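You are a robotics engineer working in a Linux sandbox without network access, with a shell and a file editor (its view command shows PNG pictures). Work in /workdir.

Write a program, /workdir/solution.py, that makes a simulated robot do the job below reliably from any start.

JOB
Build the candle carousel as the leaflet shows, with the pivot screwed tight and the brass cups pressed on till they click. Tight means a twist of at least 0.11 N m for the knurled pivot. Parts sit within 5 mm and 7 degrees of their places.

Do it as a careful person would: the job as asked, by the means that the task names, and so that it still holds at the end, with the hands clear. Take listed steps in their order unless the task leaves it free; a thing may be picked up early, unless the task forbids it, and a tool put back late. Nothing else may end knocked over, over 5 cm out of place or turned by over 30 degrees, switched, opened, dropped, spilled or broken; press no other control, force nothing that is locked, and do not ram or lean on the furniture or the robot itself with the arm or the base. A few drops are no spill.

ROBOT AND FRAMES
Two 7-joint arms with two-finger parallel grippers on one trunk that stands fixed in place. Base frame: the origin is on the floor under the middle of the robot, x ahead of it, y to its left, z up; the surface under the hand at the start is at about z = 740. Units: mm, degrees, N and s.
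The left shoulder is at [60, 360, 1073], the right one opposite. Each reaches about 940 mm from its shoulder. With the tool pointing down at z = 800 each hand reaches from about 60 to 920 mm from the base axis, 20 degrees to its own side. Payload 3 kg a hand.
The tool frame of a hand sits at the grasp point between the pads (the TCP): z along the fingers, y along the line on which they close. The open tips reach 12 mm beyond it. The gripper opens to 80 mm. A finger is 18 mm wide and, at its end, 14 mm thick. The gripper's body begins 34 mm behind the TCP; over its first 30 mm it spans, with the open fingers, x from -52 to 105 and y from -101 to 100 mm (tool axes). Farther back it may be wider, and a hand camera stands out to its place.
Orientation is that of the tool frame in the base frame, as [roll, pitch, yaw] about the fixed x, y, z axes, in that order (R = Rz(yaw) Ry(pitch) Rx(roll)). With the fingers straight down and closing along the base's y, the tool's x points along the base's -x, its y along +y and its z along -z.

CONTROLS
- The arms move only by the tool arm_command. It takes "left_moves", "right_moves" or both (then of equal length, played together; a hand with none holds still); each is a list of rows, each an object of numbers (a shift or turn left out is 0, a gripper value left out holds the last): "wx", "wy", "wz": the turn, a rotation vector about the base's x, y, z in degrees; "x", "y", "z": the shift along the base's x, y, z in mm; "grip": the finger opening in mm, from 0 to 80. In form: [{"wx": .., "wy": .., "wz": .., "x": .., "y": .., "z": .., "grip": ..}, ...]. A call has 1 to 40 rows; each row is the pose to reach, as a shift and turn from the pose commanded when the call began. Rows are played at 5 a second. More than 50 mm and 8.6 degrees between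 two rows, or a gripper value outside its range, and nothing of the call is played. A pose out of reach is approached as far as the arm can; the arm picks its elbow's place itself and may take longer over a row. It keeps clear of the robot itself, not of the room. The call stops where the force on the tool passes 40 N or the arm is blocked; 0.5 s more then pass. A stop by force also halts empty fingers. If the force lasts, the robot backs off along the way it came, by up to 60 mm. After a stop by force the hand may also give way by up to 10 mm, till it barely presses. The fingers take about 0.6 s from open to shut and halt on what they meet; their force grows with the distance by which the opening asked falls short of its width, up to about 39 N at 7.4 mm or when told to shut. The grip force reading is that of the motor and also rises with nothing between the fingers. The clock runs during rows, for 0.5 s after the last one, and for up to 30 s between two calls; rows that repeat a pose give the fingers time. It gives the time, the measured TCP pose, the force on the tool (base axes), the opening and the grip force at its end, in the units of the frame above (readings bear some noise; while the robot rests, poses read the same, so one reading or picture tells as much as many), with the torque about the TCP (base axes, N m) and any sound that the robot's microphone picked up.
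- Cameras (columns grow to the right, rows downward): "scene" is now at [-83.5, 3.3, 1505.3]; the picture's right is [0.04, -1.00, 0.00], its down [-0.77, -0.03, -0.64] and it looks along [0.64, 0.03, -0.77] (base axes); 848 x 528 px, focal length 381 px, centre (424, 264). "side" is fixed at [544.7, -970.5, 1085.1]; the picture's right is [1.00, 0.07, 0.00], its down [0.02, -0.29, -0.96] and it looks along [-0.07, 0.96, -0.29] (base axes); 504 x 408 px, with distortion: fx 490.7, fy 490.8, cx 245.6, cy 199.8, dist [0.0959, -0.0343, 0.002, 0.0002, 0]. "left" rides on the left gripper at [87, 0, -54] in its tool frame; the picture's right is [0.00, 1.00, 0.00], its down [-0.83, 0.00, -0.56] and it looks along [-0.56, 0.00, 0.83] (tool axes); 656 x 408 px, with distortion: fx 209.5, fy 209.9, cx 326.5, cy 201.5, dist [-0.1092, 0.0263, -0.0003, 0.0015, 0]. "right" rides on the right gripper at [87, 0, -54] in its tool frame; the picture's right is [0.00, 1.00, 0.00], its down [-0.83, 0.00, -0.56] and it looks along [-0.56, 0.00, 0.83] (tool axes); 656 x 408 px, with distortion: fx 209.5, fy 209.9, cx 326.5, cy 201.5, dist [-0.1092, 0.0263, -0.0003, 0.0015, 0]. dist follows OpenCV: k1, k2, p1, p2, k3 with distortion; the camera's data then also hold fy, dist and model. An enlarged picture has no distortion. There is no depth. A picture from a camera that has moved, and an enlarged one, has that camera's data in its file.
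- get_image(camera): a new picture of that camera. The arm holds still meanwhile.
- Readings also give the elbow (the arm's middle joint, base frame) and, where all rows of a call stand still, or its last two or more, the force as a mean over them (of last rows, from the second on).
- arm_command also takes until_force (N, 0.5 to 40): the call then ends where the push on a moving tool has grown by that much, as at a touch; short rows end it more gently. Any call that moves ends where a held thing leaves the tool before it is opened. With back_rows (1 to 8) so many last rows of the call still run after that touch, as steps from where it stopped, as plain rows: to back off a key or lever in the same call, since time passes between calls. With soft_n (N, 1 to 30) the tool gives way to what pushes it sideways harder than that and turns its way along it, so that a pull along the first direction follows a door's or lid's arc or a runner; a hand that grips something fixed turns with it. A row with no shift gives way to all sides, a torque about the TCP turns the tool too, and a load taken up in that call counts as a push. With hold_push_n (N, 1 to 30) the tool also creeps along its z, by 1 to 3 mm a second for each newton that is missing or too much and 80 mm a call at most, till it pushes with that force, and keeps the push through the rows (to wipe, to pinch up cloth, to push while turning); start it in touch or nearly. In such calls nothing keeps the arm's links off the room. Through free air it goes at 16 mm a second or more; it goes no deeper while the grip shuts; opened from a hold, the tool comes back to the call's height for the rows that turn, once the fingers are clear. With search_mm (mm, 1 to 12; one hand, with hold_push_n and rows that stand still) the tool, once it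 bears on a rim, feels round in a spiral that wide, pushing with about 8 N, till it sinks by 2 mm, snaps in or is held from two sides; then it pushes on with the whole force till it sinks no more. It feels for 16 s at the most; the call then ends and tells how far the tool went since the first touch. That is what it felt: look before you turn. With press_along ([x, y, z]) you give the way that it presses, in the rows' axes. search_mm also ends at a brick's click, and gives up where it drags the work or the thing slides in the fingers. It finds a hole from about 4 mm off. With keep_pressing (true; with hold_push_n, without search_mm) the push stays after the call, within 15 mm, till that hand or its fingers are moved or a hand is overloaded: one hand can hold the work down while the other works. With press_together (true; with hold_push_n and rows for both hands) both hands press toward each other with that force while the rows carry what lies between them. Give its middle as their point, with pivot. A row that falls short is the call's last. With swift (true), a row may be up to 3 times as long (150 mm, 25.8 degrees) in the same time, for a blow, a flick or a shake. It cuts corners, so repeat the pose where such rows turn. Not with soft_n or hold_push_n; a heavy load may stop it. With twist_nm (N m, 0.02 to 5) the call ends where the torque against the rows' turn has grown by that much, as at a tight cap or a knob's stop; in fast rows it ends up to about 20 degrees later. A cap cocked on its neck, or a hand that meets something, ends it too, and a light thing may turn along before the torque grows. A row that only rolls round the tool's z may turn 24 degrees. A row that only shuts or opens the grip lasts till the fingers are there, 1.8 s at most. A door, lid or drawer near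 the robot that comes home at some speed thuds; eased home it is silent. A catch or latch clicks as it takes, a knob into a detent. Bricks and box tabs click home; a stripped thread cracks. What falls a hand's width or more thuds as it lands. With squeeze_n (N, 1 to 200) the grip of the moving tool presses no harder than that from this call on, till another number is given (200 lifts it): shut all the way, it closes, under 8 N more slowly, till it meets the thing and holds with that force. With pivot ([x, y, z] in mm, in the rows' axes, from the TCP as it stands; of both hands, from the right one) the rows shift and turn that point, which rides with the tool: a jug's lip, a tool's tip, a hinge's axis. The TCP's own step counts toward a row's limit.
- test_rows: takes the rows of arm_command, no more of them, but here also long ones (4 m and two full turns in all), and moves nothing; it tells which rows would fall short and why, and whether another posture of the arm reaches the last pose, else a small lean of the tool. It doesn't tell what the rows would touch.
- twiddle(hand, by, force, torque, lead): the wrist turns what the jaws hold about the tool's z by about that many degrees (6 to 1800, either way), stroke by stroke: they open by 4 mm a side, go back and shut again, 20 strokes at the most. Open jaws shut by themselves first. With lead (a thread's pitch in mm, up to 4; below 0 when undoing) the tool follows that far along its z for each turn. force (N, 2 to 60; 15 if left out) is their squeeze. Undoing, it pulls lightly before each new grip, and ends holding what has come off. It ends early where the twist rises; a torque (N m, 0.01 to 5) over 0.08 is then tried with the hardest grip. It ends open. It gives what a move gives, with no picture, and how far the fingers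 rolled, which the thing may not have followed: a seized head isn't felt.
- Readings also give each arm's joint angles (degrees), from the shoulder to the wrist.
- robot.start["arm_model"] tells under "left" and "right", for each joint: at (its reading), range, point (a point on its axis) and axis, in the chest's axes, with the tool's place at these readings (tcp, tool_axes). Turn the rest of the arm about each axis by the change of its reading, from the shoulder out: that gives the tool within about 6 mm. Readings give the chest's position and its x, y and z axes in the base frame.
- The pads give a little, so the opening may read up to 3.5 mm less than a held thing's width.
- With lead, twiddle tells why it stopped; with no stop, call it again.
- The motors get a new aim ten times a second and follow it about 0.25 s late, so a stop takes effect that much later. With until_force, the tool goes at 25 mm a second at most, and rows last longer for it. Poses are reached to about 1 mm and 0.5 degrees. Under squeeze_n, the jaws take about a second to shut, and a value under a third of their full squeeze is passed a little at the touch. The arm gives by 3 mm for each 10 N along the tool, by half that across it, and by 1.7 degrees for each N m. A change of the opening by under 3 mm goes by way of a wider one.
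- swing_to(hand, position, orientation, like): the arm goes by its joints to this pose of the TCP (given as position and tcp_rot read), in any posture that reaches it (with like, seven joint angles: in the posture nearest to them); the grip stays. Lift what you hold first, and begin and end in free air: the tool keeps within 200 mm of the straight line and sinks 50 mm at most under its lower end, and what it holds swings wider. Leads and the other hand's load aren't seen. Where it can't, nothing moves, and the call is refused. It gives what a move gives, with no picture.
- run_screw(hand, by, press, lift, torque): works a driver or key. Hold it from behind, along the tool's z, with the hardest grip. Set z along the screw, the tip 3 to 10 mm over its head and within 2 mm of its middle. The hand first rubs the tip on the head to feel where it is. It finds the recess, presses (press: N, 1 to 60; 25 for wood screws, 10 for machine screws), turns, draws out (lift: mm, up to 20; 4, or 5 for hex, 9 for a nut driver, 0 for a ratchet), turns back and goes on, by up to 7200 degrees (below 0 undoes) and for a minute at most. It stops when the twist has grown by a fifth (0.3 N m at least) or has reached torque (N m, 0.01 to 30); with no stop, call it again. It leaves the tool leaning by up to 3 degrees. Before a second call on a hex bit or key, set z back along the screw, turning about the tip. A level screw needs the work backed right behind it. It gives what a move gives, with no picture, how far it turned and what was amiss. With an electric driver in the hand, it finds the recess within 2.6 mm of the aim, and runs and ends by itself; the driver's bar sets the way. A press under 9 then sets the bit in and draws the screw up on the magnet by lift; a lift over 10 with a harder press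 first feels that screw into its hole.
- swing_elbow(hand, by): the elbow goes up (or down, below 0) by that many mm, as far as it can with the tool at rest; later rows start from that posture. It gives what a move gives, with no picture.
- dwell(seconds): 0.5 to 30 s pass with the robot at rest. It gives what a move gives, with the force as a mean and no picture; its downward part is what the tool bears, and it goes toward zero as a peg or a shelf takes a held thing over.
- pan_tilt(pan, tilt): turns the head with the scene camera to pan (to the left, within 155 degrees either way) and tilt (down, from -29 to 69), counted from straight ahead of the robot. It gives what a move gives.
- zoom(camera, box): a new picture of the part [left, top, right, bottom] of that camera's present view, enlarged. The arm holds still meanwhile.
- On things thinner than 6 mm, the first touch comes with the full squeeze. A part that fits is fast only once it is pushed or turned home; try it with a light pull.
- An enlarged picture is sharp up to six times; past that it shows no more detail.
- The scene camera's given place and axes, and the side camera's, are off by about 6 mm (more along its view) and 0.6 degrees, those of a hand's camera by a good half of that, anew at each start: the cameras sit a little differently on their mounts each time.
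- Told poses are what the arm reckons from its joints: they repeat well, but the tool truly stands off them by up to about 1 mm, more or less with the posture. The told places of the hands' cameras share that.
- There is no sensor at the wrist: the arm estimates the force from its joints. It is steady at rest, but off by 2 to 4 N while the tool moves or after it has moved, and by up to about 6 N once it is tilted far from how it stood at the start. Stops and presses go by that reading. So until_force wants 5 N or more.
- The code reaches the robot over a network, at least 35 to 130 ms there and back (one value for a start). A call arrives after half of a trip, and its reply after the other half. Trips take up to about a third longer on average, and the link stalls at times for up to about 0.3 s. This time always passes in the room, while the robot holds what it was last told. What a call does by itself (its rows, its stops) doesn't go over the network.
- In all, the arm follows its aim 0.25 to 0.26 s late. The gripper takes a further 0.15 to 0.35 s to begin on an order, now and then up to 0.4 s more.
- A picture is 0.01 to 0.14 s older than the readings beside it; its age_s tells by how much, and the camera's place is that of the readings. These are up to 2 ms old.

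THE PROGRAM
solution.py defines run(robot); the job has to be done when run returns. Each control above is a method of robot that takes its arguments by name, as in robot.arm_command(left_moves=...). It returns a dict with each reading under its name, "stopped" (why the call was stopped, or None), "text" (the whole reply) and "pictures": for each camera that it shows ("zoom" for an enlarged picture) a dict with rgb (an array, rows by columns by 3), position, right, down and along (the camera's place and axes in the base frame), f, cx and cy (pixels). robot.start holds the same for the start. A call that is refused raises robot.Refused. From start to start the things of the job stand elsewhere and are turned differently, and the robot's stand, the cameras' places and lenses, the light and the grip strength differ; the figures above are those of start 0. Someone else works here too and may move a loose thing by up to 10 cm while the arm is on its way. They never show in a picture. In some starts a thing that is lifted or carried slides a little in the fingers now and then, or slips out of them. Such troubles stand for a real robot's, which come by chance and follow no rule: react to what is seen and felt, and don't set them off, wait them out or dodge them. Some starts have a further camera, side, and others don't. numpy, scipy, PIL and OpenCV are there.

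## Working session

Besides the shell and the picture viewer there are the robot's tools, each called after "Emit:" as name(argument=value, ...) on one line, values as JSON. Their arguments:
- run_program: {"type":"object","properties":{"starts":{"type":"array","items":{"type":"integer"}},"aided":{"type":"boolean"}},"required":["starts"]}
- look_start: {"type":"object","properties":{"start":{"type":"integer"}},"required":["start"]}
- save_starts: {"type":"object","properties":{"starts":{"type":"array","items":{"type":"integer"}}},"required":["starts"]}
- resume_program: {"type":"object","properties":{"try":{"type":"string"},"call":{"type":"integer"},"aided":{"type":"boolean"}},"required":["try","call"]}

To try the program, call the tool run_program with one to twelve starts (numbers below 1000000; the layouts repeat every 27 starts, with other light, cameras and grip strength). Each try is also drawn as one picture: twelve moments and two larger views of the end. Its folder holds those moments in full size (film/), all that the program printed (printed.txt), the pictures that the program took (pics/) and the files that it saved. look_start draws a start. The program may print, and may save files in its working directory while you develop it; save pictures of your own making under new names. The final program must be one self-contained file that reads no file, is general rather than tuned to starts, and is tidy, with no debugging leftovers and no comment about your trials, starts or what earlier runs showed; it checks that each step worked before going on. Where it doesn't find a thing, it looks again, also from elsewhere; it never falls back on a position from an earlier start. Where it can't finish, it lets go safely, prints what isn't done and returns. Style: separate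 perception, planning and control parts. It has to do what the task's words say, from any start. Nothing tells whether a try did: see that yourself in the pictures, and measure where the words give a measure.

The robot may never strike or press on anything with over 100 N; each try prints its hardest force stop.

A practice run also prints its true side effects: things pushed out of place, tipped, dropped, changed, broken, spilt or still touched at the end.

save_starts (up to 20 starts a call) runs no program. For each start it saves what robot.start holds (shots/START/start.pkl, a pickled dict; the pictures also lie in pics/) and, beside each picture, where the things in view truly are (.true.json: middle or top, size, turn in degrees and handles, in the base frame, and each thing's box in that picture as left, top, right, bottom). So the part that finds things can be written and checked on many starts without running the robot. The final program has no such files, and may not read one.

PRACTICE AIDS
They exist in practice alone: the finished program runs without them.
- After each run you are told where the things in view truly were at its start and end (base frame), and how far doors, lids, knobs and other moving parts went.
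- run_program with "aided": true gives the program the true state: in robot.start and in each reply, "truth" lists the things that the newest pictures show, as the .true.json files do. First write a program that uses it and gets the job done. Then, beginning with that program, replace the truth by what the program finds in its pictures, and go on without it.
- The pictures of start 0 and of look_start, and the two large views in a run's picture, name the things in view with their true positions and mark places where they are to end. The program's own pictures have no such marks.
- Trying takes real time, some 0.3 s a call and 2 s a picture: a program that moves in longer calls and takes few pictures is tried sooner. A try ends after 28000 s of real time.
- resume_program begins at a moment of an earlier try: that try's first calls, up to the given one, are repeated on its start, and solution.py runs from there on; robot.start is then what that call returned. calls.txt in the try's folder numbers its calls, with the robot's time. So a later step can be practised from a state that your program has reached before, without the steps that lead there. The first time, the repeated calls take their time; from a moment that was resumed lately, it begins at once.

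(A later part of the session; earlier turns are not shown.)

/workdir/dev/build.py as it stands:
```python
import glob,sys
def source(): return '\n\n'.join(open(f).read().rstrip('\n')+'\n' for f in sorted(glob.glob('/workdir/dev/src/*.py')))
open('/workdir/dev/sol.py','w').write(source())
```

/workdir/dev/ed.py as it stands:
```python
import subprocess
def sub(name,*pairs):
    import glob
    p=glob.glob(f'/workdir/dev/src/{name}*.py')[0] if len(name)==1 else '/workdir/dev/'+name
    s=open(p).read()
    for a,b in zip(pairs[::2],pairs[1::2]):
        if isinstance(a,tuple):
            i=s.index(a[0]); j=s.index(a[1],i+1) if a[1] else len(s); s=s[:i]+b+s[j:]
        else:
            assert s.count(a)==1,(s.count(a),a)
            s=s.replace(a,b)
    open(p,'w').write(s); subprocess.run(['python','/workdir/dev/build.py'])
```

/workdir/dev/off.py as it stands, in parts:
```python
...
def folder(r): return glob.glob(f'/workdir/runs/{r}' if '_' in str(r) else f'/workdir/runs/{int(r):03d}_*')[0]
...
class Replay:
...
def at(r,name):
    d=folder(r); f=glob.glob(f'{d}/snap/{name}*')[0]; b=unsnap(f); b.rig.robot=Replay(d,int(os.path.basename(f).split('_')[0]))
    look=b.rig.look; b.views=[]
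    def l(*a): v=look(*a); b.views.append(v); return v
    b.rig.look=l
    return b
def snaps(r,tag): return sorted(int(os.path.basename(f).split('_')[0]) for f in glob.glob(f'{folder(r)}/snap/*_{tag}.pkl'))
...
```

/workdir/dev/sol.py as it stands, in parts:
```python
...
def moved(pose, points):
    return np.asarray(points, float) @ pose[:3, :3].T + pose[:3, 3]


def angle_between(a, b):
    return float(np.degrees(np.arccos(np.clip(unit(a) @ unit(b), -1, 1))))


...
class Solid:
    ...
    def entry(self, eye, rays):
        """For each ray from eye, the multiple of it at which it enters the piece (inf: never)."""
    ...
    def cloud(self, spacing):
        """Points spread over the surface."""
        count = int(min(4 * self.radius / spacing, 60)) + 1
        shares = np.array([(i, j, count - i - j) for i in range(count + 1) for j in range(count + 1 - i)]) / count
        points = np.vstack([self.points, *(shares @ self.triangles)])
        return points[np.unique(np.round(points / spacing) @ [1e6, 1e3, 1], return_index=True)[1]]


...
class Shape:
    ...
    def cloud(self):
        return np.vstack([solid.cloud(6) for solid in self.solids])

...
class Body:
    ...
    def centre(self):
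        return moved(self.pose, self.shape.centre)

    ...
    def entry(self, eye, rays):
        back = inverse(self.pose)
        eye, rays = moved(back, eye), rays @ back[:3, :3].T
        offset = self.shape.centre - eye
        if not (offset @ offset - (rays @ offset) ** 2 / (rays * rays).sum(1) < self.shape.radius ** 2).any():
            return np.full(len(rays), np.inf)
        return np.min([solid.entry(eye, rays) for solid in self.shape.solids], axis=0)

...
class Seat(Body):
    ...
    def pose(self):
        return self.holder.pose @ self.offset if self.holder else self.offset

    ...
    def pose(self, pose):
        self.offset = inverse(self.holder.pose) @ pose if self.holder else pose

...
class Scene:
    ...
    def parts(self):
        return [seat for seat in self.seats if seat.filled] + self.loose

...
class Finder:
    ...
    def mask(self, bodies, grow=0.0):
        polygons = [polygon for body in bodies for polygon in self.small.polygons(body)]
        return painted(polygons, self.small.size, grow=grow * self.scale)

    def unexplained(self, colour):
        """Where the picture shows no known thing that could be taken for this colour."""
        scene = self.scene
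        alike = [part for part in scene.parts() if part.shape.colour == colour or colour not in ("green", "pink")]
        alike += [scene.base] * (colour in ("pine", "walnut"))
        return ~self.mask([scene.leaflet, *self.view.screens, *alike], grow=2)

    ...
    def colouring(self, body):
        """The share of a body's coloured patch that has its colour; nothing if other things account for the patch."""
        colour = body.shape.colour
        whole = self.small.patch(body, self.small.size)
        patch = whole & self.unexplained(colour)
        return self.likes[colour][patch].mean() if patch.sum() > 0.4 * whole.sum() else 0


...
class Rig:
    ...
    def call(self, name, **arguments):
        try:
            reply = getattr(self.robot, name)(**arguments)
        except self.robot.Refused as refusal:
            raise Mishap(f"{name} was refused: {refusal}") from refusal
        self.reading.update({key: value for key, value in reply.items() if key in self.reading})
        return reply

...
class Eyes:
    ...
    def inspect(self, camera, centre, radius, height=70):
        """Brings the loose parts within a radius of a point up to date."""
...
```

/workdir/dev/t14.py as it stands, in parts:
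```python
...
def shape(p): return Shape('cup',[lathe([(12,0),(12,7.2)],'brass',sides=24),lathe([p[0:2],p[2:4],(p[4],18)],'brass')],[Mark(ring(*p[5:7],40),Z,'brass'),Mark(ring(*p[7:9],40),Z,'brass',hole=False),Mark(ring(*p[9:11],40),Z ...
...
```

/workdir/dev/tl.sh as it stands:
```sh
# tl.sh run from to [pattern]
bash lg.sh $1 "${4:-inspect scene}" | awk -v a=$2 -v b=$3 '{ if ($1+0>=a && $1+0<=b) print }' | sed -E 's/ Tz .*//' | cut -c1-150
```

```bash
cd /workdir/dev; cat src/d_scene.py
```

```text
# ======================================================================================
# Perception: what is known about the table, and finding things on it
# ======================================================================================

class Seat(Body):
    """The place of one part of the carousel. It rides on its holder."""

    def __init__(self, shape, holder, place):
        self.shape, self.holder, self.place = shape, holder, place
        self.offset, self.filled, self.riders = place, holder is None, []
        if holder:
            holder.riders.append(self)

    @property
    def pose(self):
        return self.holder.pose @ self.offset if self.holder else self.offset

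    @pose.setter
    def pose(self, pose):
        self.offset = inverse(self.holder.pose) @ pose if self.holder else pose

    def matches(self, part):
        """Whether a part sits here. A vane droops in its hole, and more so till the hub is balanced."""
        mm, degrees = (4.5, 10) if self.shape is VANE else (3, 6)
        return (gap(part.pose, self.pose)[0] < mm and norm(part.centre - self.centre) < 2 * mm
                and angle_between(part.pose[:3, 2], self.pose[:3, 2]) < degrees)

    def imbalance(self):
        """How lopsided the hub is with a vane here, counted in vanes."""
        vanes = {self, *self.holder.fixtures()} if self.shape is VANE else ()
        return norm(sum(vane.place[:3, 0] for vane in vanes))

    def fixtures(self):
        """The parts that sit on this one and turn with it."""
        return [rider for rider in self.riders if rider.filled and rider.shape not in (TURNTABLE, HUB)]

    def assembly(self):
        """This part and its fixtures as one body. Only their two lowest pieces are free of play."""
        solids = [Solid(moved(rider.offset, solid.points), solid.stuff if level < 2 else None)
                  for rider in self.fixtures() for level, solid in enumerate(rider.shape.solids)]
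        return Body(Shape(self.shape.name, self.shape.solids + solids, self.shape.marks), self.pose)


def leaflet_seats(base):
    """The carousel as the leaflet shows it, in the order of its steps."""
    cups = [Seat(CUP, base, shift(peg)) for peg in PEGS]
    tealights = [Seat(TEALIGHT, cup, shift(11 * Z)) for cup in cups]
    turntable = Seat(TURNTABLE, base, shift(16 * Z))
    cacti = [Seat(CACTUS, turntable, shift(hole)) for hole in FIGURE_HOLES]
    hub = Seat(HUB, turntable, shift(128 * Z))
    vanes = [Seat(VANE, hub, shift(hole) @ turn(heading(hole) * Z)) for hole in VANE_HOLES]
    return [*cups, Seat(PIVOT, base, np.eye(4)), *tealights, turntable, *cacti, hub, *vanes]


class Scene:
    """The table with the tray, the carousel as far as it is built, and the loose parts."""

    def __init__(self, origin):
        self.base = Seat(BASE, None, origin)
        self.seats = leaflet_seats(self.base)
        self.loose = []
        self.lay_out(origin)

    def lay_out(self, origin):
        """Places the tray and its fittings, given where the base stands on it at first."""
        self.origin = origin
        self.table, self.tray, self.wall = (Body(shape, origin) for shape in (TABLE, TRAY, WALL))
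        self.rack = Body(RACK, origin)
        self.holders = [self.rack] + [Body(STAND, origin @ shift(place)) for place in STANDS]
        self.homes = [Body(VANE, origin @ shift(hole + 3.5 * Z) @ turn(90 * Z) @ turn(5 * Y)) for hole in RACK_HOLES]
        self.homes += [Body(CACTUS, origin @ shift(place)) for place in STANDS]
        self.leaflet = Body(LEAFLET, origin @ shift((150, 0, -BASE_HEIGHT - TRAY_HEIGHT)))

    def seats_of(self, kind):
        return [seat for seat in self.seats if seat.shape is kind]

    def free_seats(self, kind):
        return [seat for seat in self.seats_of(kind) if not seat.filled]

    def loose_of(self, kind):
        return [part for part in self.loose if part.shape is kind]

    def missing(self, kind):
        """How many parts of a kind are neither built in nor found."""
        return len(self.free_seats(kind)) - len(self.loose_of(kind))

    def parts(self):
        return [seat for seat in self.seats if seat.filled] + self.loose

    def things(self):
        return [self.base, self.leaflet, *self.holders, *self.parts()]

    def obstacles(self, but=()):
        return [body for body in (self.table, self.tray, self.wall, *self.things()) if body not in but]

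    def level(self, points):
        """The height of the table, the tray, the base or the turntable's disc under each point."""
        eye = points[0] + 1e5 * Z
        floors = [self.tray, self.base] + [Body(DISC, seat.pose) for seat in self.seats_of(TURNTABLE) if seat.filled]
        share = np.min([body.entry(eye, points - eye) for body in floors], axis=0)
        return np.maximum(eye[2] + share * (points[:, 2] - eye[2]), self.origin[2, 3] - BASE_HEIGHT - TRAY_HEIGHT)

    def seat_strays(self):
        """Counts parts as built in that are found on a free seat, unless they have to be fastened."""
        for part in [part for part in self.loose if part.shape not in (CUP, PIVOT)]:
            for seat in self.free_seats(part.shape):
                if seat.matches(part):
                    seat.filled = True
                    self.loose.remove(part)

    def height(self, body):
        """How far a body floats over what is under it."""
        points = body.points
        return (points[:, 2] - self.level(points)).min()


def spot_base(view):
    """The base's rough place: that of the large walnut disc."""
    level = TABLE_LEVEL + TRAY_HEIGHT + BASE_HEIGHT
    grid = np.stack(np.meshgrid(np.arange(200, 1100, 4.0), np.arange(-500, 500, 4.0), level - 9), -1)[:, :, 0]
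    radius = 4 * np.hypot(*np.mgrid[-36:37, -36:37])
    inside, around = radius < 112, (radius > 114) & (radius < 140)
    score = cv2.filter2D(likeness(view.colours(view.pixels(grid)), "walnut"), -1,
                         inside / inside.sum() - around / around.sum())
    return shift(grid.reshape(-1, 3)[score.argmax()] + 9 * Z)


def match_turn(body, period, views, others=(), stay=2.0):
    """Turns a body about its axis to where the pictures show its pegs or holes.

    A turn by 10 degrees has to bring `stay` mm more of their edges to match, a wider one more still.
    """
    shape, others = body.shape.off_axis(), [other for other in others if other is not body]
    count = int(period * shape.solids[0].radius / 160)
    yaws = np.arange(-count, count) * period / 2 / count
    shares, lengths = np.array([agreement(Body(shape, body.pose @ turn(yaw * Z)), views, others, 1.0) for yaw in yaws]).T
    scores = np.convolve(np.pad(np.maximum(shares - 0.35, 0) * lengths, 1, "wrap"), (0.25, 0.5, 0.25), "valid")
    body.pose = body.pose @ turn(yaws[np.argmax(scores - stay * np.sqrt(abs(yaws) / 10))] * Z)


def colour_balance(view, centre):
    """The gains that give the mat around the base its own colour."""
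    pixels = view.pixels(centre + np.vstack([ring(radius, -BASE_HEIGHT, 60) for radius in (125, 140, 160)]))
    logs = np.log(view.colours(pixels[view.contains(pixels)]) + 6)
    cast = np.median(logs - logs[:, 1:2], axis=0) - (-0.03, 0, 0.05)
    return np.float32(np.exp(-np.clip(cast, -0.15, 0.15)))


def spot_leaflet(view, origin):
    """The leaflet's rough pose: a white border that stands against the green table top."""
    up = unit((140, 0, 262))
    border = [(y * Y, -up) for y in range(-200, 201, 25)]
    border += [(side * 210 * Y + rise * up, side * Y) for side in (1, -1) for rise in range(15, 130, 16)]
    points = np.array([[point + step * outward for point, outward in border] for step in (-5, 9)])
    mint = cv2.GaussianBlur(likeness(view.rgb, "mint"), (0, 0), 1.5)
    places = np.array(list(itertools.product(range(110, 360, 5), range(-360, 361, 8), [-BASE_HEIGHT - TRAY_HEIGHT])))
    best = []
    for yaw in range(-36, 37, 2):
        pixels = view.pixels(moved(origin, places[:, None, None] + moved(turn(yaw * Z), points)))
        pixels = np.clip(pixels.round().astype(int), 0, view.size - 1)
        inside, outside = mint[pixels[..., 1], pixels[..., 0]].transpose(1, 0, 2)
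        score = (outside - 1.5 * inside).mean(1)
        best.append((score.max(), origin @ shift(places[score.argmax()]) @ turn(yaw * Z)))
    return max(best, key=lambda entry: entry[0])[1]


class Finder:
    """Explains the coloured blobs of one picture, within a radius of a point, by loose parts."""
    BLOBS = {  # the gaps that are closed and the strips that are dropped (half their width), the least area, the height
        "pine": (1, 6, 1500, 0), "walnut": (4, 6, 500, 0), "brass": (2, 3.5, 120, 10), "green": (1, 2, 80, 50),
        "pink": (1, 1.2, 70, 15)}

    def __init__(self, scene, view, centre, radius):
        self.scene, self.view, self.centre, self.radius = scene, view, centre, radius
        self.small = view.shrunk(min(1.0, 1.1 / view.scale(centre)))
        self.scale = self.small.scale(centre)
        self.likes = {colour: likeness(self.small.rgb, colour) for colour in self.BLOBS}
        ringed = cv2.morphologyEx(self.likes["brass"], cv2.MORPH_CLOSE, np.ones((int(40 * self.scale),) * 2))
        glare = (self.small.rgb[..., :2].min(-1) > 205) & ~self.mask(scene.holders, 3)   # a lamp, mirrored in a cup
        self.likes["brass"][glare] = ringed[glare]

    def covers(self, body):
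        return norm((body.centre - self.centre)[:2]) < self.radius and self.view.contains(self.view.pixels(body.points)).all()

    def mask(self, bodies, grow=0.0):
        polygons = [polygon for body in bodies for polygon in self.small.polygons(body)]
        return painted(polygons, self.small.size, grow=grow * self.scale)

    def unexplained(self, colour):
        """Where the picture shows no known thing that could be taken for this colour."""
        scene = self.scene
        alike = [part for part in scene.parts() if part.shape.colour == colour or colour not in ("green", "pink")]
        alike += [scene.base] * (colour in ("pine", "walnut"))
        return ~self.mask([scene.leaflet, *self.view.screens, *alike], grow=2)

    def run(self):
        """Checks the known parts, forgets those that are gone and adds new ones."""
        scene, doubtful = self.scene, []
        for part in filter(self.covers, list(scene.loose)):
            pixels = self.view.pixels(moved(part.pose, part.shape.cloud))
            hidden = self.view.depth(self.view.hiding(part, scene.things()), pixels) < self.view.local(part.centre)[2] - 20
            if hidden.mean() < 0.4:
                scene.loose.remove(part)
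                seen = self.refined(Body(part.shape, part.pose), settle=False)
                if part.shape is VANE:
                    seen = max([seen, *map(self.refined, self.look_alikes(seen))], key=lambda b: self.evidence(b, 0.5))
                if self.evidence(seen, 0.7) > 0:
                    part.pose = seen.pose
                    scene.loose.append(part)
                else:
                    doubtful.append(part)
        scene.loose += [part for part in map(self.stray_on, scene.seats) if part]
        for colour, blob in self.blobs():
            part = self.explain(blob, colour)
            if part:
                scene.loose.append(part)
        scene.loose += [part for part in doubtful if self.colouring(part) > 0.5]

    def stray_on(self, seat):
        """The part that has stayed on a seat that counts as free, or has fallen onto it; or None."""
        if seat.filled or not seat.holder.filled or self.colouring(seat) < 0.6:
            return None
        part = Body(seat.shape, seat.pose)
        fit([part], [self.view], 4, [doubt(1, 3)], self.scene.things())
        return part if self.evidence(part, 0.65) > 2 else None

    def blobs(self):
        """Yields the colour and the mask of each blob that the scene doesn't explain by then, the largest first."""
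        region = self.mask([Body(Shape("region", [lathe([(self.radius, 0), (self.radius, 25)])]), shift(self.centre))])
        for colour, (gaps, strips, area, height) in self.BLOBS.items():
            untried = self.mask([Body(TABLE, shift(z * Z) @ self.scene.origin) for z in (0, height)])
            for _ in range(16):
                blobs = np.uint8((self.likes[colour] > 0.5) & self.unexplained(colour) & untried)
                blobs = cv2.morphologyEx(blobs, cv2.MORPH_CLOSE, disc(gaps * self.scale))
                count, labels = cv2.connectedComponents(cv2.morphologyEx(blobs, cv2.MORPH_OPEN, disc(strips * self.scale)))
                sizes = np.bincount(labels[region], minlength=count)[1:]
                if count < 2 or sizes.max() < area * self.scale ** 2:
                    break
                blob, known = labels == sizes.argmax() + 1, set(self.scene.loose)
                yield colour, blob
                if known.issuperset(self.scene.loose):
                    untried &= ~blob

    def place_of(self, blob):
        return self.small.on_level(np.argwhere(blob).mean(0)[::-1], self.centre[2] + 15)

    def explain(self, blob, colour):
        """The part that best accounts for a blob, or None."""
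        free, tries = self.unexplained(colour), {}
        for kind in (kind for kind in KINDS if kind.colour == colour):
            for home in self.scene.homes:
                if home.shape is kind and blob[self.small.patch(home, self.small.size)].sum() > 20:
                    body = self.refined(Body(kind, home.pose), settle=False)
                    tries[body] = 1.1 * self.evidence(body, 0.5)
            tries.update({body: self.evidence(body, 0.5) for body in map(self.refined, self.guesses(kind, blob, free))})
        best = max(tries, key=tries.get, default=None)
        if best:
            tries.update({body: self.evidence(body, 0.5) for body in map(self.refined, self.look_alikes(best))})
            best = max(tries, key=tries.get)
        return best if tries.get(best) and self.covers(best) else None

    def look_alikes(self, body):
        """Poses of a part that have nearly the same outline."""
        if body.shape is VANE:
            return [Body(VANE, body.pose @ turn(180 * X, VANE_AXIS))]
        ray, axis = unit(body.centre - self.view.eye), body.pose[:3, 2]
        mirrored = axis - 2 * (axis @ ray) * ray
        return [Body(body.shape, turn(swing(axis, other), body.centre) @ body.pose)
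                for other in (mirrored, -mirrored, -axis, axis + 1.01 * Z)]

    def guesses(self, kind, blob, free):
        """Poses in which a part's coloured patch covers the blob and its edges about match."""
        small = self.small
        left, top, width, height = cv2.boundingRect(np.uint8(blob))
        spot = self.place_of(blob)
        middle = small.pixels(spot)
        half = int(kind.radius * small.scale(spot) * 1.5) + 8
        votes = np.pad(np.float32((2 * self.likes[kind.colour] - 1) * free), half)
        votes = votes[top:top + height + 2 * half, left:left + width + 2 * half]
        found, others = [], self.scene.things()
        for roll, pitch, likely in kind.rests:
            lying = turn(pitch * Y) @ turn(roll * X) @ shift(-kind.centre)
            level = self.scene.level(spot[None])[0] - moved(lying, kind.points)[:, 2].min()
            matches = []
            for yaw in range(0, 360, 15) if roll % 180 or kind is VANE else [0]:
                body = Body(kind, shift(small.on_level(middle, level)) @ turn(yaw * Z) @ lying)
                polygons = small.polygons(body, kind.colour)
                if not polygons:
                    continue
                corners = np.vstack(polygons)
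                corner = np.floor(corners.min(0)) - 5
                size = np.minimum(np.ptp(corners, axis=0).astype(int) + 12, 2 * half)
                template = np.float32(2 * small.patch(body, size, corner)) - painted(polygons, size, corner, 4)
                skip = half - size // 2 - np.minimum(size // 4, half - size // 2)
                window = votes[skip[1]:len(votes) - skip[1], skip[0]:votes.shape[1] - skip[0]]
                _, score, _, at = cv2.minMaxLoc(cv2.matchTemplate(window, template, cv2.TM_CCORR))
                place = small.on_level(middle + at + skip + (left, top) - half - corner, level)
                body.pose = shift(place - body.centre) @ body.pose
                matches.append((score / abs(template).sum(), body))
            least = max([0.35] + [score for score, _ in matches]) - 0.2
            matches = [(score + agreement(body, [small], others, 1.5)[0], body, likely)
                       for score, body in matches if score > least]
            found += sorted(matches, key=lambda match: -match[0])[:3]
        found.sort(key=lambda match: -match[0])
        return [body for rank, (_, body, likely) in enumerate(found) if rank < 7 or likely == 1]

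    def refined(self, body, settle=True):
        """Fits a guess to the edges. One picture tells little about its range, so it is set on the ground."""
        views, others = [self.view], self.scene.things()
        fit([body], views, 5, [doubt((8, 8, 2), 10)], others)
        if settle:
            ray = unit(body.centre - self.view.eye)
            body.pose = shift(ray / max(-ray[2], 0.4) * np.clip(self.scene.height(body), -20, 10)) @ body.pose
            if body.shape in (HUB, TURNTABLE):
                match_turn(body, body.shape.repeat, views, others)
            fit([body], views, 1.5, [doubt((8, 8, 2), 10)], others)
        return body

    def evidence(self, body, least):
        """How much of the picture speaks for a body; nothing if under `least` of its edges show."""
        share, length = agreement(body, [self.view], self.scene.things())
        lean = angle_between(body.pose[:3, 2], Z)
        likely = min(body.shape.rests, key=lambda rest: abs(np.hypot(*rest[:2]) - lean))[2]
        if share < least + (1 - likely) * (0.85 - least):
            return 0
        colouring = self.colouring(body)
        return likely * (share - 0.4) * np.sqrt(length) * colouring * (colouring > 0.5)

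    def colouring(self, body):
        """The share of a body's coloured patch that has its colour; nothing if other things account for the patch."""
        colour = body.shape.colour
        whole = self.small.patch(body, self.small.size)
        patch = whole & self.unexplained(colour)
        return self.likes[colour][patch].mean() if patch.sum() > 0.4 * whole.sum() else 0
```

```bash
cd /workdir/dev; sed -n '4,21p;170,212p' ../runs/029_start1/log.txt | sed -E 's/ Tz .*//' | cut -c1-170
```

```text
28s #23 c6  inspect scene +turntable[734. 261. 823.]t0
28s #26 c16  inspect scene +cup[478. -43. 751.]t27
28s #27 c17  inspect scene +hub[509. 233. 757.]t0
28s #31 c27  inspect scene +cup[ 478. -330.  752.]t29
28s #32 c28  inspect scene +cup[481.  32. 753.]t39
28s #33 c29  inspect scene +cup[ 704. -442.  749.]t0
28s #34 c32  inspect scene +pivot[884. 349. 778.]t0
28s #35 c34  inspect scene +cactus[ 502. -200.  775.]t1 +tealight[ 568. -200.  756.]t2
28s #36 c36  inspect scene +cactus[ 571. -145.  775.]t1
28s #37 c37  inspect scene +cactus[ 825. -210.  764.]t0
28s #39 c40  inspect scene +vane[495. 437. 750.]t30
28s #40 c42  inspect scene +vane[570. 392. 771.]t3 +vane[622. 392. 771.]t3
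28s #41 c43  inspect scene +vane[674. 392. 771.]t3 +vane[726. 391. 771.]t3
28s #42 c44  inspect scene +tealight[ 639. -349.  756.]t2
28s #43 c46  inspect scene +tealight[ 653. -185.  756.]t2
28s #45 c47  inspect scene +tealight[ 866. -285.  747.]t0
28s #46 c49  inspect scene +vane[778. 391. 771.]t3
28s #46 c49 survey missing {}
578s #401 c83  load cactus w15.2 0.76 d [-0.1  0.1  0.1] [-0.1  0.   0.1]
578s #403 c83  holder turntable [682.   39.3 782.9] t0.2 y-3.3 0.94/206 [ 0.3  0.3 16.1]
588s #412 c83  lower 9.1/0 7.5/1 4.2/1 1.7/1 -0.2/1 -0.7/3 -0.8/6 -0.4/0 False
592s #416 c86  holder turntable [681.9  39.5 782.7] t0.2 y-3.4 0.90/263 [ 0.1  0.2 16.1]
592s #417 c86  confirm cactus True [662.6  10.3 809.3] ([663.0, 11.0, 809.0], 149.0, 0)
592s #417 c86 >> a cactus is in place
600s #433 c96  inspect scene +cactus[ 571. -145.  775.]t1
600s #434 c97  inspect scene +cactus[ 825. -210.  764.]t0
600s #436 c99 survey missing {}
625s #439 c104  holder turntable [681.5  39.2 782.7] t0.2 y-3.5 0.87/397 [ 0.3  0.4 15.7]
640s #447 c105  holder turntable [681.5  39.8 783. ] t0.1 y-121.2 0.84/398 [-0.4  0.4 15.9]
640s #447 c105 plan cactus 2 right cost 2.0 pick [ 824. -211.  779.] lean33 yaw30 0.8 put [662.   9. 824.] lean33 yaw45 1.0 
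645s #449 c106  inspect right -cactus[ 825. -210.  764.]
645s #450 c108 plan cactus 1 right cost 2.0 pick [ 572. -146.  790.] lean32 yaw135 0.9 put [663.   8. 824.] lean33 yaw60 0.9 
653s #453 c109  study cactus [ 572.3 -145.9  775.1] [  -0.     0.  -101.2] 0.99 moved [1.6 2.9] ([572.0, -145.0, 775.0], -30.0, 0)
653s #453 c109 plan cactus 1 right cost 0.6 pick [ 574. -147.  790.] lean33 yaw135 -0.6 put [663.   8. 824.] lean33 yaw60 1.0 
661s #458 c109  load cactus w14.8 0.82 d [ 0.2  0.  -0.2] [-0.   0.7  0. ]
666s #460 c110  load cactus w14.8 0.79 d [-0.4 -0.1  0.3] [ 0.1 -1.2 -0.1]
666s #462 c111  holder turntable [681.2  39.3 782.7] t0.2 y-121.2 0.93/265 [-0.4  0.1 16.1]
669s #464 c111  load cactus w14.8 0.79 d [ 0.5 -0.  -0.3] [ 0.   2.4 -0. ]
669s #466 c112  holder turntable [681.3  39.2 782.6] t0.1 y-121.3 0.92/208 [-0.5  0.2 16. ]
672s #468 c113  load cactus w14.8 0.76 d [-0. -0. -0.] [ 0.  -0.3 -0. ]
672s #470 c114  holder turntable [681.4  39.2 782.9] t0.1 y-121.4 0.93/205 [-0.4  0.1 16.1]
683s #479 c114  lower 8.6/-0 6.7/-0 4.0/-0 1.3/-0 -0.7/3 -0.9/5 -1.0/7 -1.0/4 False
686s #483 c115  holder turntable [682.   39.3 782.6] t0.1 y-121.2 0.89/244 [-0.   0.3 16.1]
686s #484 c115  confirm cactus True [663.8   9.3 809.3] ([664.0, 10.0, 809.0], -104.0, 0)
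686s #484 c115 >> a cactus is in place
692s #499 c124  inspect scene +cactus[ 825. -210.  765.]t0
692s #501 c126 survey missing {}
713s #504 c129  holder turntable [681.5  39.6 782.6] t0.1 y-121.0 0.81/390 [ 0.1  0.6 15.9]
727s #512 c130  holder turntable [681.2  39.6 782.7] t0.2 y122.3 0.86/385 [-0.5  0.1 16. ]
727s #512 c130 plan cactus 1 right cost 1.9 pick [ 824. -211.  779.] lean33 yaw30 0.8 put [664.   7. 824.] lean33 yaw60 1.0 
732s #514 c131  inspect right -cactus[ 825. -210.  765.]
732s #515 c131 >> trying again: no cactus is to be seen
738s #530 c148  inspect scene +cactus[ 826. -210.  764.]t0
738s #533 c151 survey missing {}
738s #533 c155 plan cactus 1 right cost 2.0 pick [ 824. -210.  779.] lean33 yaw15 0.8 put [664.   7. 824.] lean33 yaw60 1.0 
768s #535 c155  inspect right -cactus[ 826. -210.  764.]
768s #536 c155 >> trying again: no cactus is to be seen
772s #551 c173  inspect scene +cactus[ 826. -210.  764.]t0
772s #553 c175 survey missing {}
772s #553 c179 plan cactus 1 right cost 2.0 pick [ 824. -210.  779.] lean33 yaw15 0.8 put [664.   7. 824.] lean33 yaw60 1.0 
802s #555 c179  inspect right -cactus[ 826. -210.  764.]
```

```bash
cd /workdir/dev; grep -n 'inspect [lr].*-cactus' ../runs/029_start*/log.txt | cut -c1-150 | head -20; python sh.py 029_start1 449 514 515
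```

```text
../runs/029_start1/log.txt:123:435s #290 c72  inspect right -cactus[ 571. -145.  775.]
../runs/029_start1/log.txt:160:548s #377 c78  inspect right -cactus[ 825. -210.  764.]
../runs/029_start1/log.txt:182:645s #449 c106  inspect right -cactus[ 825. -210.  764.]
../runs/029_start1/log.txt:202:732s #514 c131  inspect right -cactus[ 825. -210.  765.]
../runs/029_start1/log.txt:207:768s #535 c155  inspect right -cactus[ 826. -210.  764.]
../runs/029_start1/log.txt:212:802s #555 c179  inspect right -cactus[ 826. -210.  764.]
../runs/029_start1/log.txt:217:834s #576 c200  inspect right -cactus[ 826. -210.  764.]
../runs/029_start1/log.txt:222:867s #597 c222  inspect right -cactus[ 826. -210.  764.]
../runs/029_start1/log.txt:227:897s #617 c240  inspect right -cactus[ 826. -210.  764.]
../runs/029_start1/log.txt:232:921s #638 c254  inspect right -cactus[ 825. -210.  765.]
../runs/029_start1/log.txt:237:944s #658 c267  inspect right -cactus[ 826. -210.  764.]
../runs/029_start11/log.txt:59:323s #173 c96  inspect right -cactus[ 617. -295.  775.]
../runs/029_start15/log.txt:186:657s #475 c132  inspect right +cactus[ 950. -468.  765.]t7 -cactus[ 956. -468.  765.]
../runs/029_start15/log.txt:191:679s #489 c135  inspect right +cactus[627.  93. 758.]t93 -cactus[633.  99. 761.]
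../runs/029_start20/log.txt:126:516s #304 c135  inspect right +cup[ 679. -248.  758.]t2 +cactus[ 575. -300.  777.]t6 -cactus[ 576. -299.  775.]
../runs/029_start20/log.txt:235:836s #543 c159  inspect right -cactus[ 575. -300.  777.]
../runs/029_start20/log.txt:236:836s #544 c163  inspect right +cactus[ 575. -297.  774.]t6 +cactus[ 560. -239.  774.]t7 -cactus[ 562. -245.  775.] -va
```

View /workdir/v/a.png

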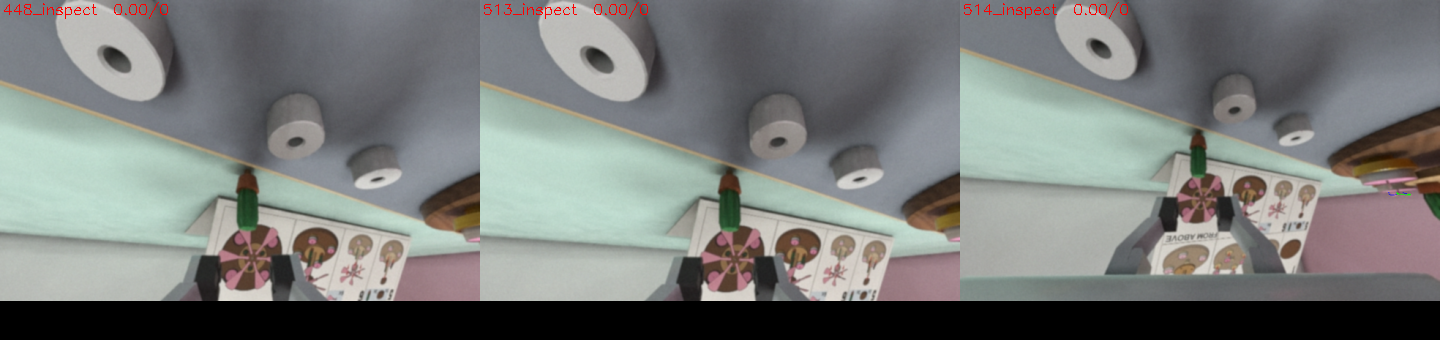

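```bash
cd /workdir/dev; grep -n 'inspect [lr].* -[a-z]' ../runs/029_start*/log.txt | grep -v '+' | grep -v 'start1/' | cut -c12-150 | head -20; python sh.py 029_start1 290 029_start11 173 029_start20 543; sed -n '/^class View/,/^def /p' src/c_vision.py; sed -n '/^class Body/,$p' src/a_geom.py
```

```text
_start11/log.txt:59:323s #173 c96  inspect right -cactus[ 617. -295.  775.]
_start15/log.txt:140:467s #336 c75  inspect left -turntable[832.  91. 824.]
_start20/log.txt:235:836s #543 c159  inspect right -cactus[ 575. -300.  777.]
class View:
    """A picture without distortion; `screens` are the bodies that may hide things in it."""

    def __init__(self, picture, standpoint, balance=(1, 1, 1), screens=()):
        self.rgb = cv2.GaussianBlur(picture["rgb"].astype(np.float32) * np.float32(balance), (0, 0), 0.6)
        self.f, self.middle = picture["f"], np.array([picture["cx"], picture["cy"]]) - 0.5
        self.size = np.array(self.rgb.shape[1::-1])
        self.standpoint, self.screens = standpoint, list(screens)

    @property
    def eye(self):
        return self.standpoint.pose[:3, 3]

    def local(self, points):
        return (points - self.eye) @ self.standpoint.pose[:3, :3]

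    def pixels(self, points):
        q = self.local(points)
        return q[..., :2] / np.maximum(q[..., 2:], 1) * self.f + self.middle

    def rays(self, pixels):
        flat = (np.asarray(pixels, float) - self.middle) / self.f
        return np.concatenate([flat, np.ones_like(flat[..., :1])], -1) @ self.standpoint.pose[:3, :3].T

    def on_level(self, pixels, z):
        rays = self.rays(pixels)
        return self.eye + rays * (z - self.eye[2]) / np.minimum(rays[..., 2:], -1e-3)

    def scale(self, point):
        """Pixels for each mm at a point."""
        return self.f / max(self.local(point)[2], 20)

    def contains(self, pixels, margin=0):
        return ((pixels >= margin) & (pixels <= self.size - 1 - margin)).all(-1)

    def clipped(self, starts, ends):
        """Cuts straight lines down to what lies within the picture; that may be a single point."""
        (left, top), (right, bottom) = (4 - self.middle) / self.f, (self.size - 5 - self.middle) / self.f
        walls = np.array([(1, 0, -left), (0, 1, -top), (-1, 0, right), (0, -1, bottom)]).T
        a, b = self.local(starts) @ walls, self.local(ends) @ walls
        crossing = a / (a - b + 1e-12)
        first = np.where(a < 0, np.where(b < 0, 1, crossing), 0).max(1, keepdims=True)
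        last = np.maximum(np.where(b < 0, np.where(a < 0, 0, crossing), 1).min(1, keepdims=True), first)
        return starts + first * (ends - starts), starts + last * (ends - starts)

    def colours(self, pixels):
        grid = np.float32(pixels).reshape(len(pixels), -1, 2)
        found = cv2.remap(self.rgb, grid, None, cv2.INTER_LINEAR, borderMode=cv2.BORDER_REPLICATE)
        return found.reshape(*np.shape(pixels)[:-1], 3)

    def shrunk(self, factor):
        small = copy.copy(self)
        small.rgb = cv2.resize(self.rgb, None, fx=factor, fy=factor, interpolation=cv2.INTER_AREA)
        small.f, small.middle = self.f * factor, (self.middle + 0.5) * factor - 0.5
        small.size = np.array(small.rgb.shape[1::-1])
        return small

    def hiding(self, body, others):
        """The screens and other bodies that may stand between the camera and the body."""
        bodies = [body] + [other for other in (*self.screens, *others) if other is not body]
        offsets = np.array([other.centre for other in bodies]) - self.eye
        ranges, radii = norm(offsets, axis=1), np.array([other.shape.radius + 5 for other in bodies])
        cones = np.where(radii < ranges, np.arcsin(np.minimum(radii / ranges, 1)), np.pi)
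        apart = np.arccos(np.clip(offsets @ offsets[0] / ranges / ranges[0], -1, 1))
        near = (apart < cones + cones[0]) & (ranges - radii < ranges[0] + radii[0])
        return list(itertools.compress(bodies[1:], near[1:]))

    def polygons(self, body, stuff=None):
        """The body's pieces in the picture: all of them, or those of one material."""
        eye = moved(inverse(body.pose), self.eye)
        pieces = [solid.points for solid in body.shape.solids if stuff in (None, solid.stuff)]
        pieces += [mark.points for mark in body.shape.marks
                   if mark.stuff == stuff and not mark.hole and (eye - mark.points[0]) @ mark.normal > 0]
        polygons = []
        for piece in pieces:
            q = self.local(moved(body.pose, piece))
            ahead, behind = q[q[:, 2] >= 10, None], q[None, q[:, 2] < 10]
            if len(ahead):
                cuts = ahead + (behind - ahead) * (10 - ahead[..., 2:]) / (behind - ahead)[..., 2:]
                q = np.vstack([ahead[:, 0], cuts.reshape(-1, 3)])
                polygons.append(cv2.convexHull(np.float32(q[:, :2] / q[:, 2:] * self.f + self.middle))[:, 0])
        return polygons

    def patch(self, part, size, corner=(0, 0)):
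        """A mask of where a part shows its colour, with none of its other materials in front."""
        eye, mask = moved(inverse(part.pose), self.eye), painted(self.polygons(part, part.shape.colour), size, corner)
        ranges = {solid.stuff: norm(solid.centre - eye) for solid in part.shape.solids}
        for stuff, distance in ranges.items():
            if distance < ranges.get(part.shape.colour, 0):
                mask &= ~painted(self.polygons(part, stuff), size, corner)
        return mask

    def depth(self, bodies, pixels):
        rays = self.rays(pixels)
        return np.min([np.full(len(rays), np.inf)] + [body.entry(self.eye, rays) for body in bodies], axis=0)


@dataclass(eq=False)
class Edges:
    """Points on a body's visible edges, with the picture's direction out of its material."""
    points: np.ndarray
    pixels: np.ndarray
    normals: np.ndarray
    stuffs: np.ndarray
    spacing: float                # the length of edge that each point stands for
    offsets: np.ndarray = None    # how far along the normal the picture shows the edge
    weights: np.ndarray = None    # and how clearly


def expected_edges(body, view, screens, most=260):
class Body:
    """A shape at a pose."""
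    shape: Shape
    pose: np.ndarray

    @property
    def centre(self):
        return moved(self.pose, self.shape.centre)

    @property
    def points(self):
        return moved(self.pose, self.shape.points)

    def entry(self, eye, rays):
        back = inverse(self.pose)
        eye, rays = moved(back, eye), rays @ back[:3, :3].T
        offset = self.shape.centre - eye
        if not (offset @ offset - (rays @ offset) ** 2 / (rays * rays).sum(1) < self.shape.radius ** 2).any():
            return np.full(len(rays), np.inf)
        return np.min([solid.entry(eye, rays) for solid in self.shape.solids], axis=0)

    def clearance(self, points, margins, enough):
        """The least distance from the points, less their margins; never more than `enough`."""
        points = moved(inverse(self.pose), points)
        beyond = abs(points - self.shape.centre) - self.shape.half
        near = np.maximum(np.maximum(beyond[:, 0], beyond[:, 1]), beyond[:, 2]) - margins < enough
        if not near.any():
            return enough
        points, margins = points[near], margins[near]
        return min(enough, *((solid.distance(points) - margins).min() for solid in self.shape.solids))
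```

View /workdir/v/a.png

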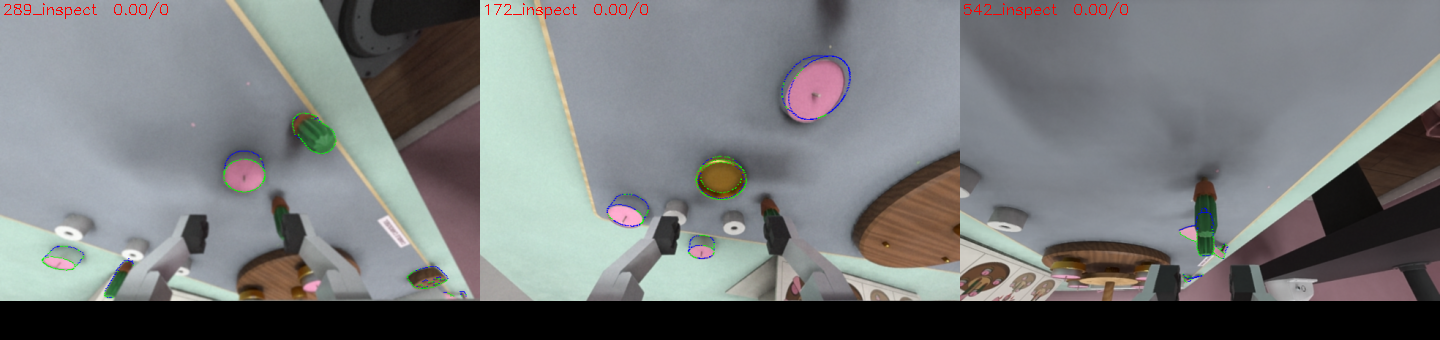

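```bash
cd /workdir/dev; cat > e1.py <<'E'
from ed import sub
sub('d',('    def unexplained(self, colour):','    def run(self):'),'''    def unexplained(self, colour, body=None):
        """Where the picture shows no known thing that could be taken for this colour, or for this body."""
        scene = self.scene
        alike = [part for part in scene.parts() if part.shape.colour == colour or colour not in ("green", "pink")]
        alike += [scene.leaflet] + [scene.base] * (colour in ("pine", "walnut"))
        return ~self.mask([thing for thing in alike if not (body and self.behind(thing, body))] + self.view.screens, 2)

    def behind(self, thing, body):
        """Whether a thing stands well behind a body, as the camera sees them."""
        rays = moved(body.pose, body.shape.cloud[::3]) - self.view.eye
        return 15 < ((thing.entry(self.view.eye, rays) - 1) * norm(rays, axis=1)).min() < np.inf

    def screened(self, body):
        """Whether the robot hides most of a body's coloured patch."""
        patch = self.small.patch(body, self.small.size)
        return (patch & self.mask(self.view.screens, 2)).sum() > 0.5 * patch.sum()

''',
"if self.colouring(part) > 0.5]","if self.colouring(part) > 0.5 or self.screened(part)]",
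"patch = whole & self.unexplained(colour)","patch = whole & self.unexplained(colour, body)")
E
python e1.py; cat > ri.py <<'E'
"""ri.py run call...: replay inspections, print changes"""
from sh import *
from multiprocessing import Pool
def one(a):
    run,n=a; b=at(run,f'{n}_inspect'); e=b.eyes; m=list(b.scene.loose)
    try: e.inspect(*e.args)
    except KeyError: return None
    return run,n+1,e.args[0],*([f'+{p.shape.name}{p.centre.round()}t{angle_between(p.pose[:3,2],Z):.0f}' for p in e.scene.loose if p not in m]+[f'-{p.shape.name}{p.centre.round()}' for p in m if p not in e.scene.loose])
if __name__=='__main__':
    jobs=[]
    for a in sys.argv[1:]:
        if '_' in a: run=a
        elif a=='all':
            first=[int(l.split('#')[1].split()[0]) for l in open(folder(run)+'/log.txt') if 'survey' in l][0]; jobs+=[(run,n) for n in snaps(run,'inspect') if n>=first]
        else: jobs.append((run,int(a)-1))
    for o in Pool(2).imap(one,jobs):
        if o and (len(o)>3 or 'all' not in sys.argv): print(*o)
E
python ri.py 029_start1 290 377 449 514 029_start11 173 029_start20 543 029_start15 336
```

```text
029_start1 290 right
029_start1 377 right
029_start1 449 right
029_start1 514 right
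029_start11 173 right
029_start20 543 right
029_start15 336 left -turntable[832.  91. 824.]
```

```bash
cd /workdir/dev; cat lg.sh; echo S17; bash tl.sh 029_start17 872 890; bash tl.sh 029_start17 925 942; echo S23; bash tl.sh 029_start23 985 1016
```

```text
# lg.sh run [grep -v pattern]
for d in /workdir/runs/$1*; do echo "== $d"; sed -E 's/ c[0-9]+ / /; s/  */ /g; s/\[ /[/g; s/\. / /g; s/ ?\.?\]/]/g' $d/log.txt | grep -vE "${2:-inspect scene}" | cut -c1-190; done
S17
879s #634 study vane [743.1 518 751.9] [-29.7 14.5 89.8] 0.82 moved [1 1.1] ([743.0, 517.0, 751.0], 90.0, 34)
879s #634 plan vane 1 left cost 1.2 pick [740 497 769] lean16 yaw-89 1.1 put [696 116 940] lean0 yaw-34 -0.1 
883s #637 !! left ['stopped in row 1 (left hand): the force on the tool passed its limit at 40 N (the readings are from after the stop); the commanded
887s #641 study vane [740.7 518.3 751.8] [-29.7 14.6 85.8] 0.80 moved [1.2 1.3] ([741.0, 517.0, 751.0], 86.0, 34)
887s #641 >> trying again: the left arm stopped: stopped in row 1 (left hand): the force on the tool passed its limit at 40 N (the readings are from a
887s #641 plan vane 3 left cost 2.3 pick [889 460 762] lean18 yaw-101 2.0 put [697 115 940] lean12 yaw-34 -0.1 
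932s #677 study vane [740.8 516.8 751.8] [-30.7 14.4 85.9] 0.93 moved [1 0.3] ([741.0, 517.0, 751.0], 86.0, 34)
932s #677 plan vane 1 left cost 3.4 pick [734 488 771] lean24 yaw88 0.9 put [728 60 940] lean0 yaw-94 2.0 
937s #680 !! left ['stopped in row 1 (left hand): the force on the tool passed its limit at 40 N (the readings are from after the stop); the commanded
940s #684 study vane [739.8 517.8 751.8] [-30.8 14.5 83.6] 0.96 moved [1.4 0.4] ([740.0, 518.0, 751.0], 84.0, 34)
940s #684 >> trying again: the left arm stopped: stopped in row 1 (left hand): the force on the tool passed its limit at 40 N (the readings are from a
940s #684 plan vane 2 left cost 4.2 pick [734 496 768] lean13 yaw-94 2.3 put [733 132 938] lean24 yaw-94 1.4 
S23
1000s #696 study vane [375.3 371.3 752] [-84 -8.9 76.5] 0.95 moved [0.9 0.3] ([376.0, 372.0, 752.0], 77.0, 84)
1000s #696 plan vane 1 right cost 13.3 pick [363 348 759] lean16 yaw74 3.9 put [419 -267 785] lean30 yaw46 5.2 ASIDE
1008s #699 !! right ['stopped in row 1 (right hand): the force on the tool passed its limit at 40 N (the readings are from after the stop); the comman
1012s #702 inspect right +vane[381 372 751]t84 -vane[375 371 752]
1012s #703 study vane [380 371.3 752.3] [-83.9 -8.8 73.5] 0.93 moved [1.5 0.4] ([380.0, 371.0, 752.0], 74.0, 84)
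1012s #703 >> trying again: the right arm stopped: stopped in row 1 (right hand): the force on the tool passed its limit at 40 N (the readings are fro
1012s #703 plan vane 1 right cost 15.7 pick [366 348 759] lean18 yaw-108 6.3 put [457 -250 785] lean24 yaw-2 5.3 ASIDE
```

```bash
cd /workdir/dev; grep '!!.*40 N' ../runs/029_start17/log.txt ../runs/029_start23/log.txt | cut -c1-700; sed -n '635,640p' ../runs/029_start17/calls.txt | cut -c1-300; python sh.py 029_start17 633 640 029_start23 695 029_start15 336
```

```text
../runs/029_start17/log.txt:883s #637 c145   !! left ['stopped in row 1 (left hand): the force on the tool passed its limit at 40 N (the readings are from after the stop); the commanded pose is now the measured one'] [740.9 498.  772.6] [ -30.8   50.6   19.4   93.5    2.    34.7 -109.6] 6.9
../runs/029_start17/log.txt:937s #680 c157   !! left ['stopped in row 1 (left hand): the force on the tool passed its limit at 40 N (the readings are from after the stop); the commanded pose is now the measured one'] [734.3 488.6 773.4] [-10.5  45.5  -1.  100.4  48.8  26.1  33.9] 6.9
../runs/029_start23/log.txt:1008s #699 c202   !! right ['stopped in row 1 (right hand): the force on the tool passed its limit at 40 N (the readings are from after the stop); the commanded pose is now the measured one'] [363.4 349.2 761.1] [ 65.7  69.    7.8  54.8 -26.7  60.6   9. ] 7.8
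635 880.5 s arm_command
636 882.2 s arm_command
637 883.3 s arm_command
638 884.9 s arm_command
639 886.8 s arm_command
640 886.9 s zoom
```

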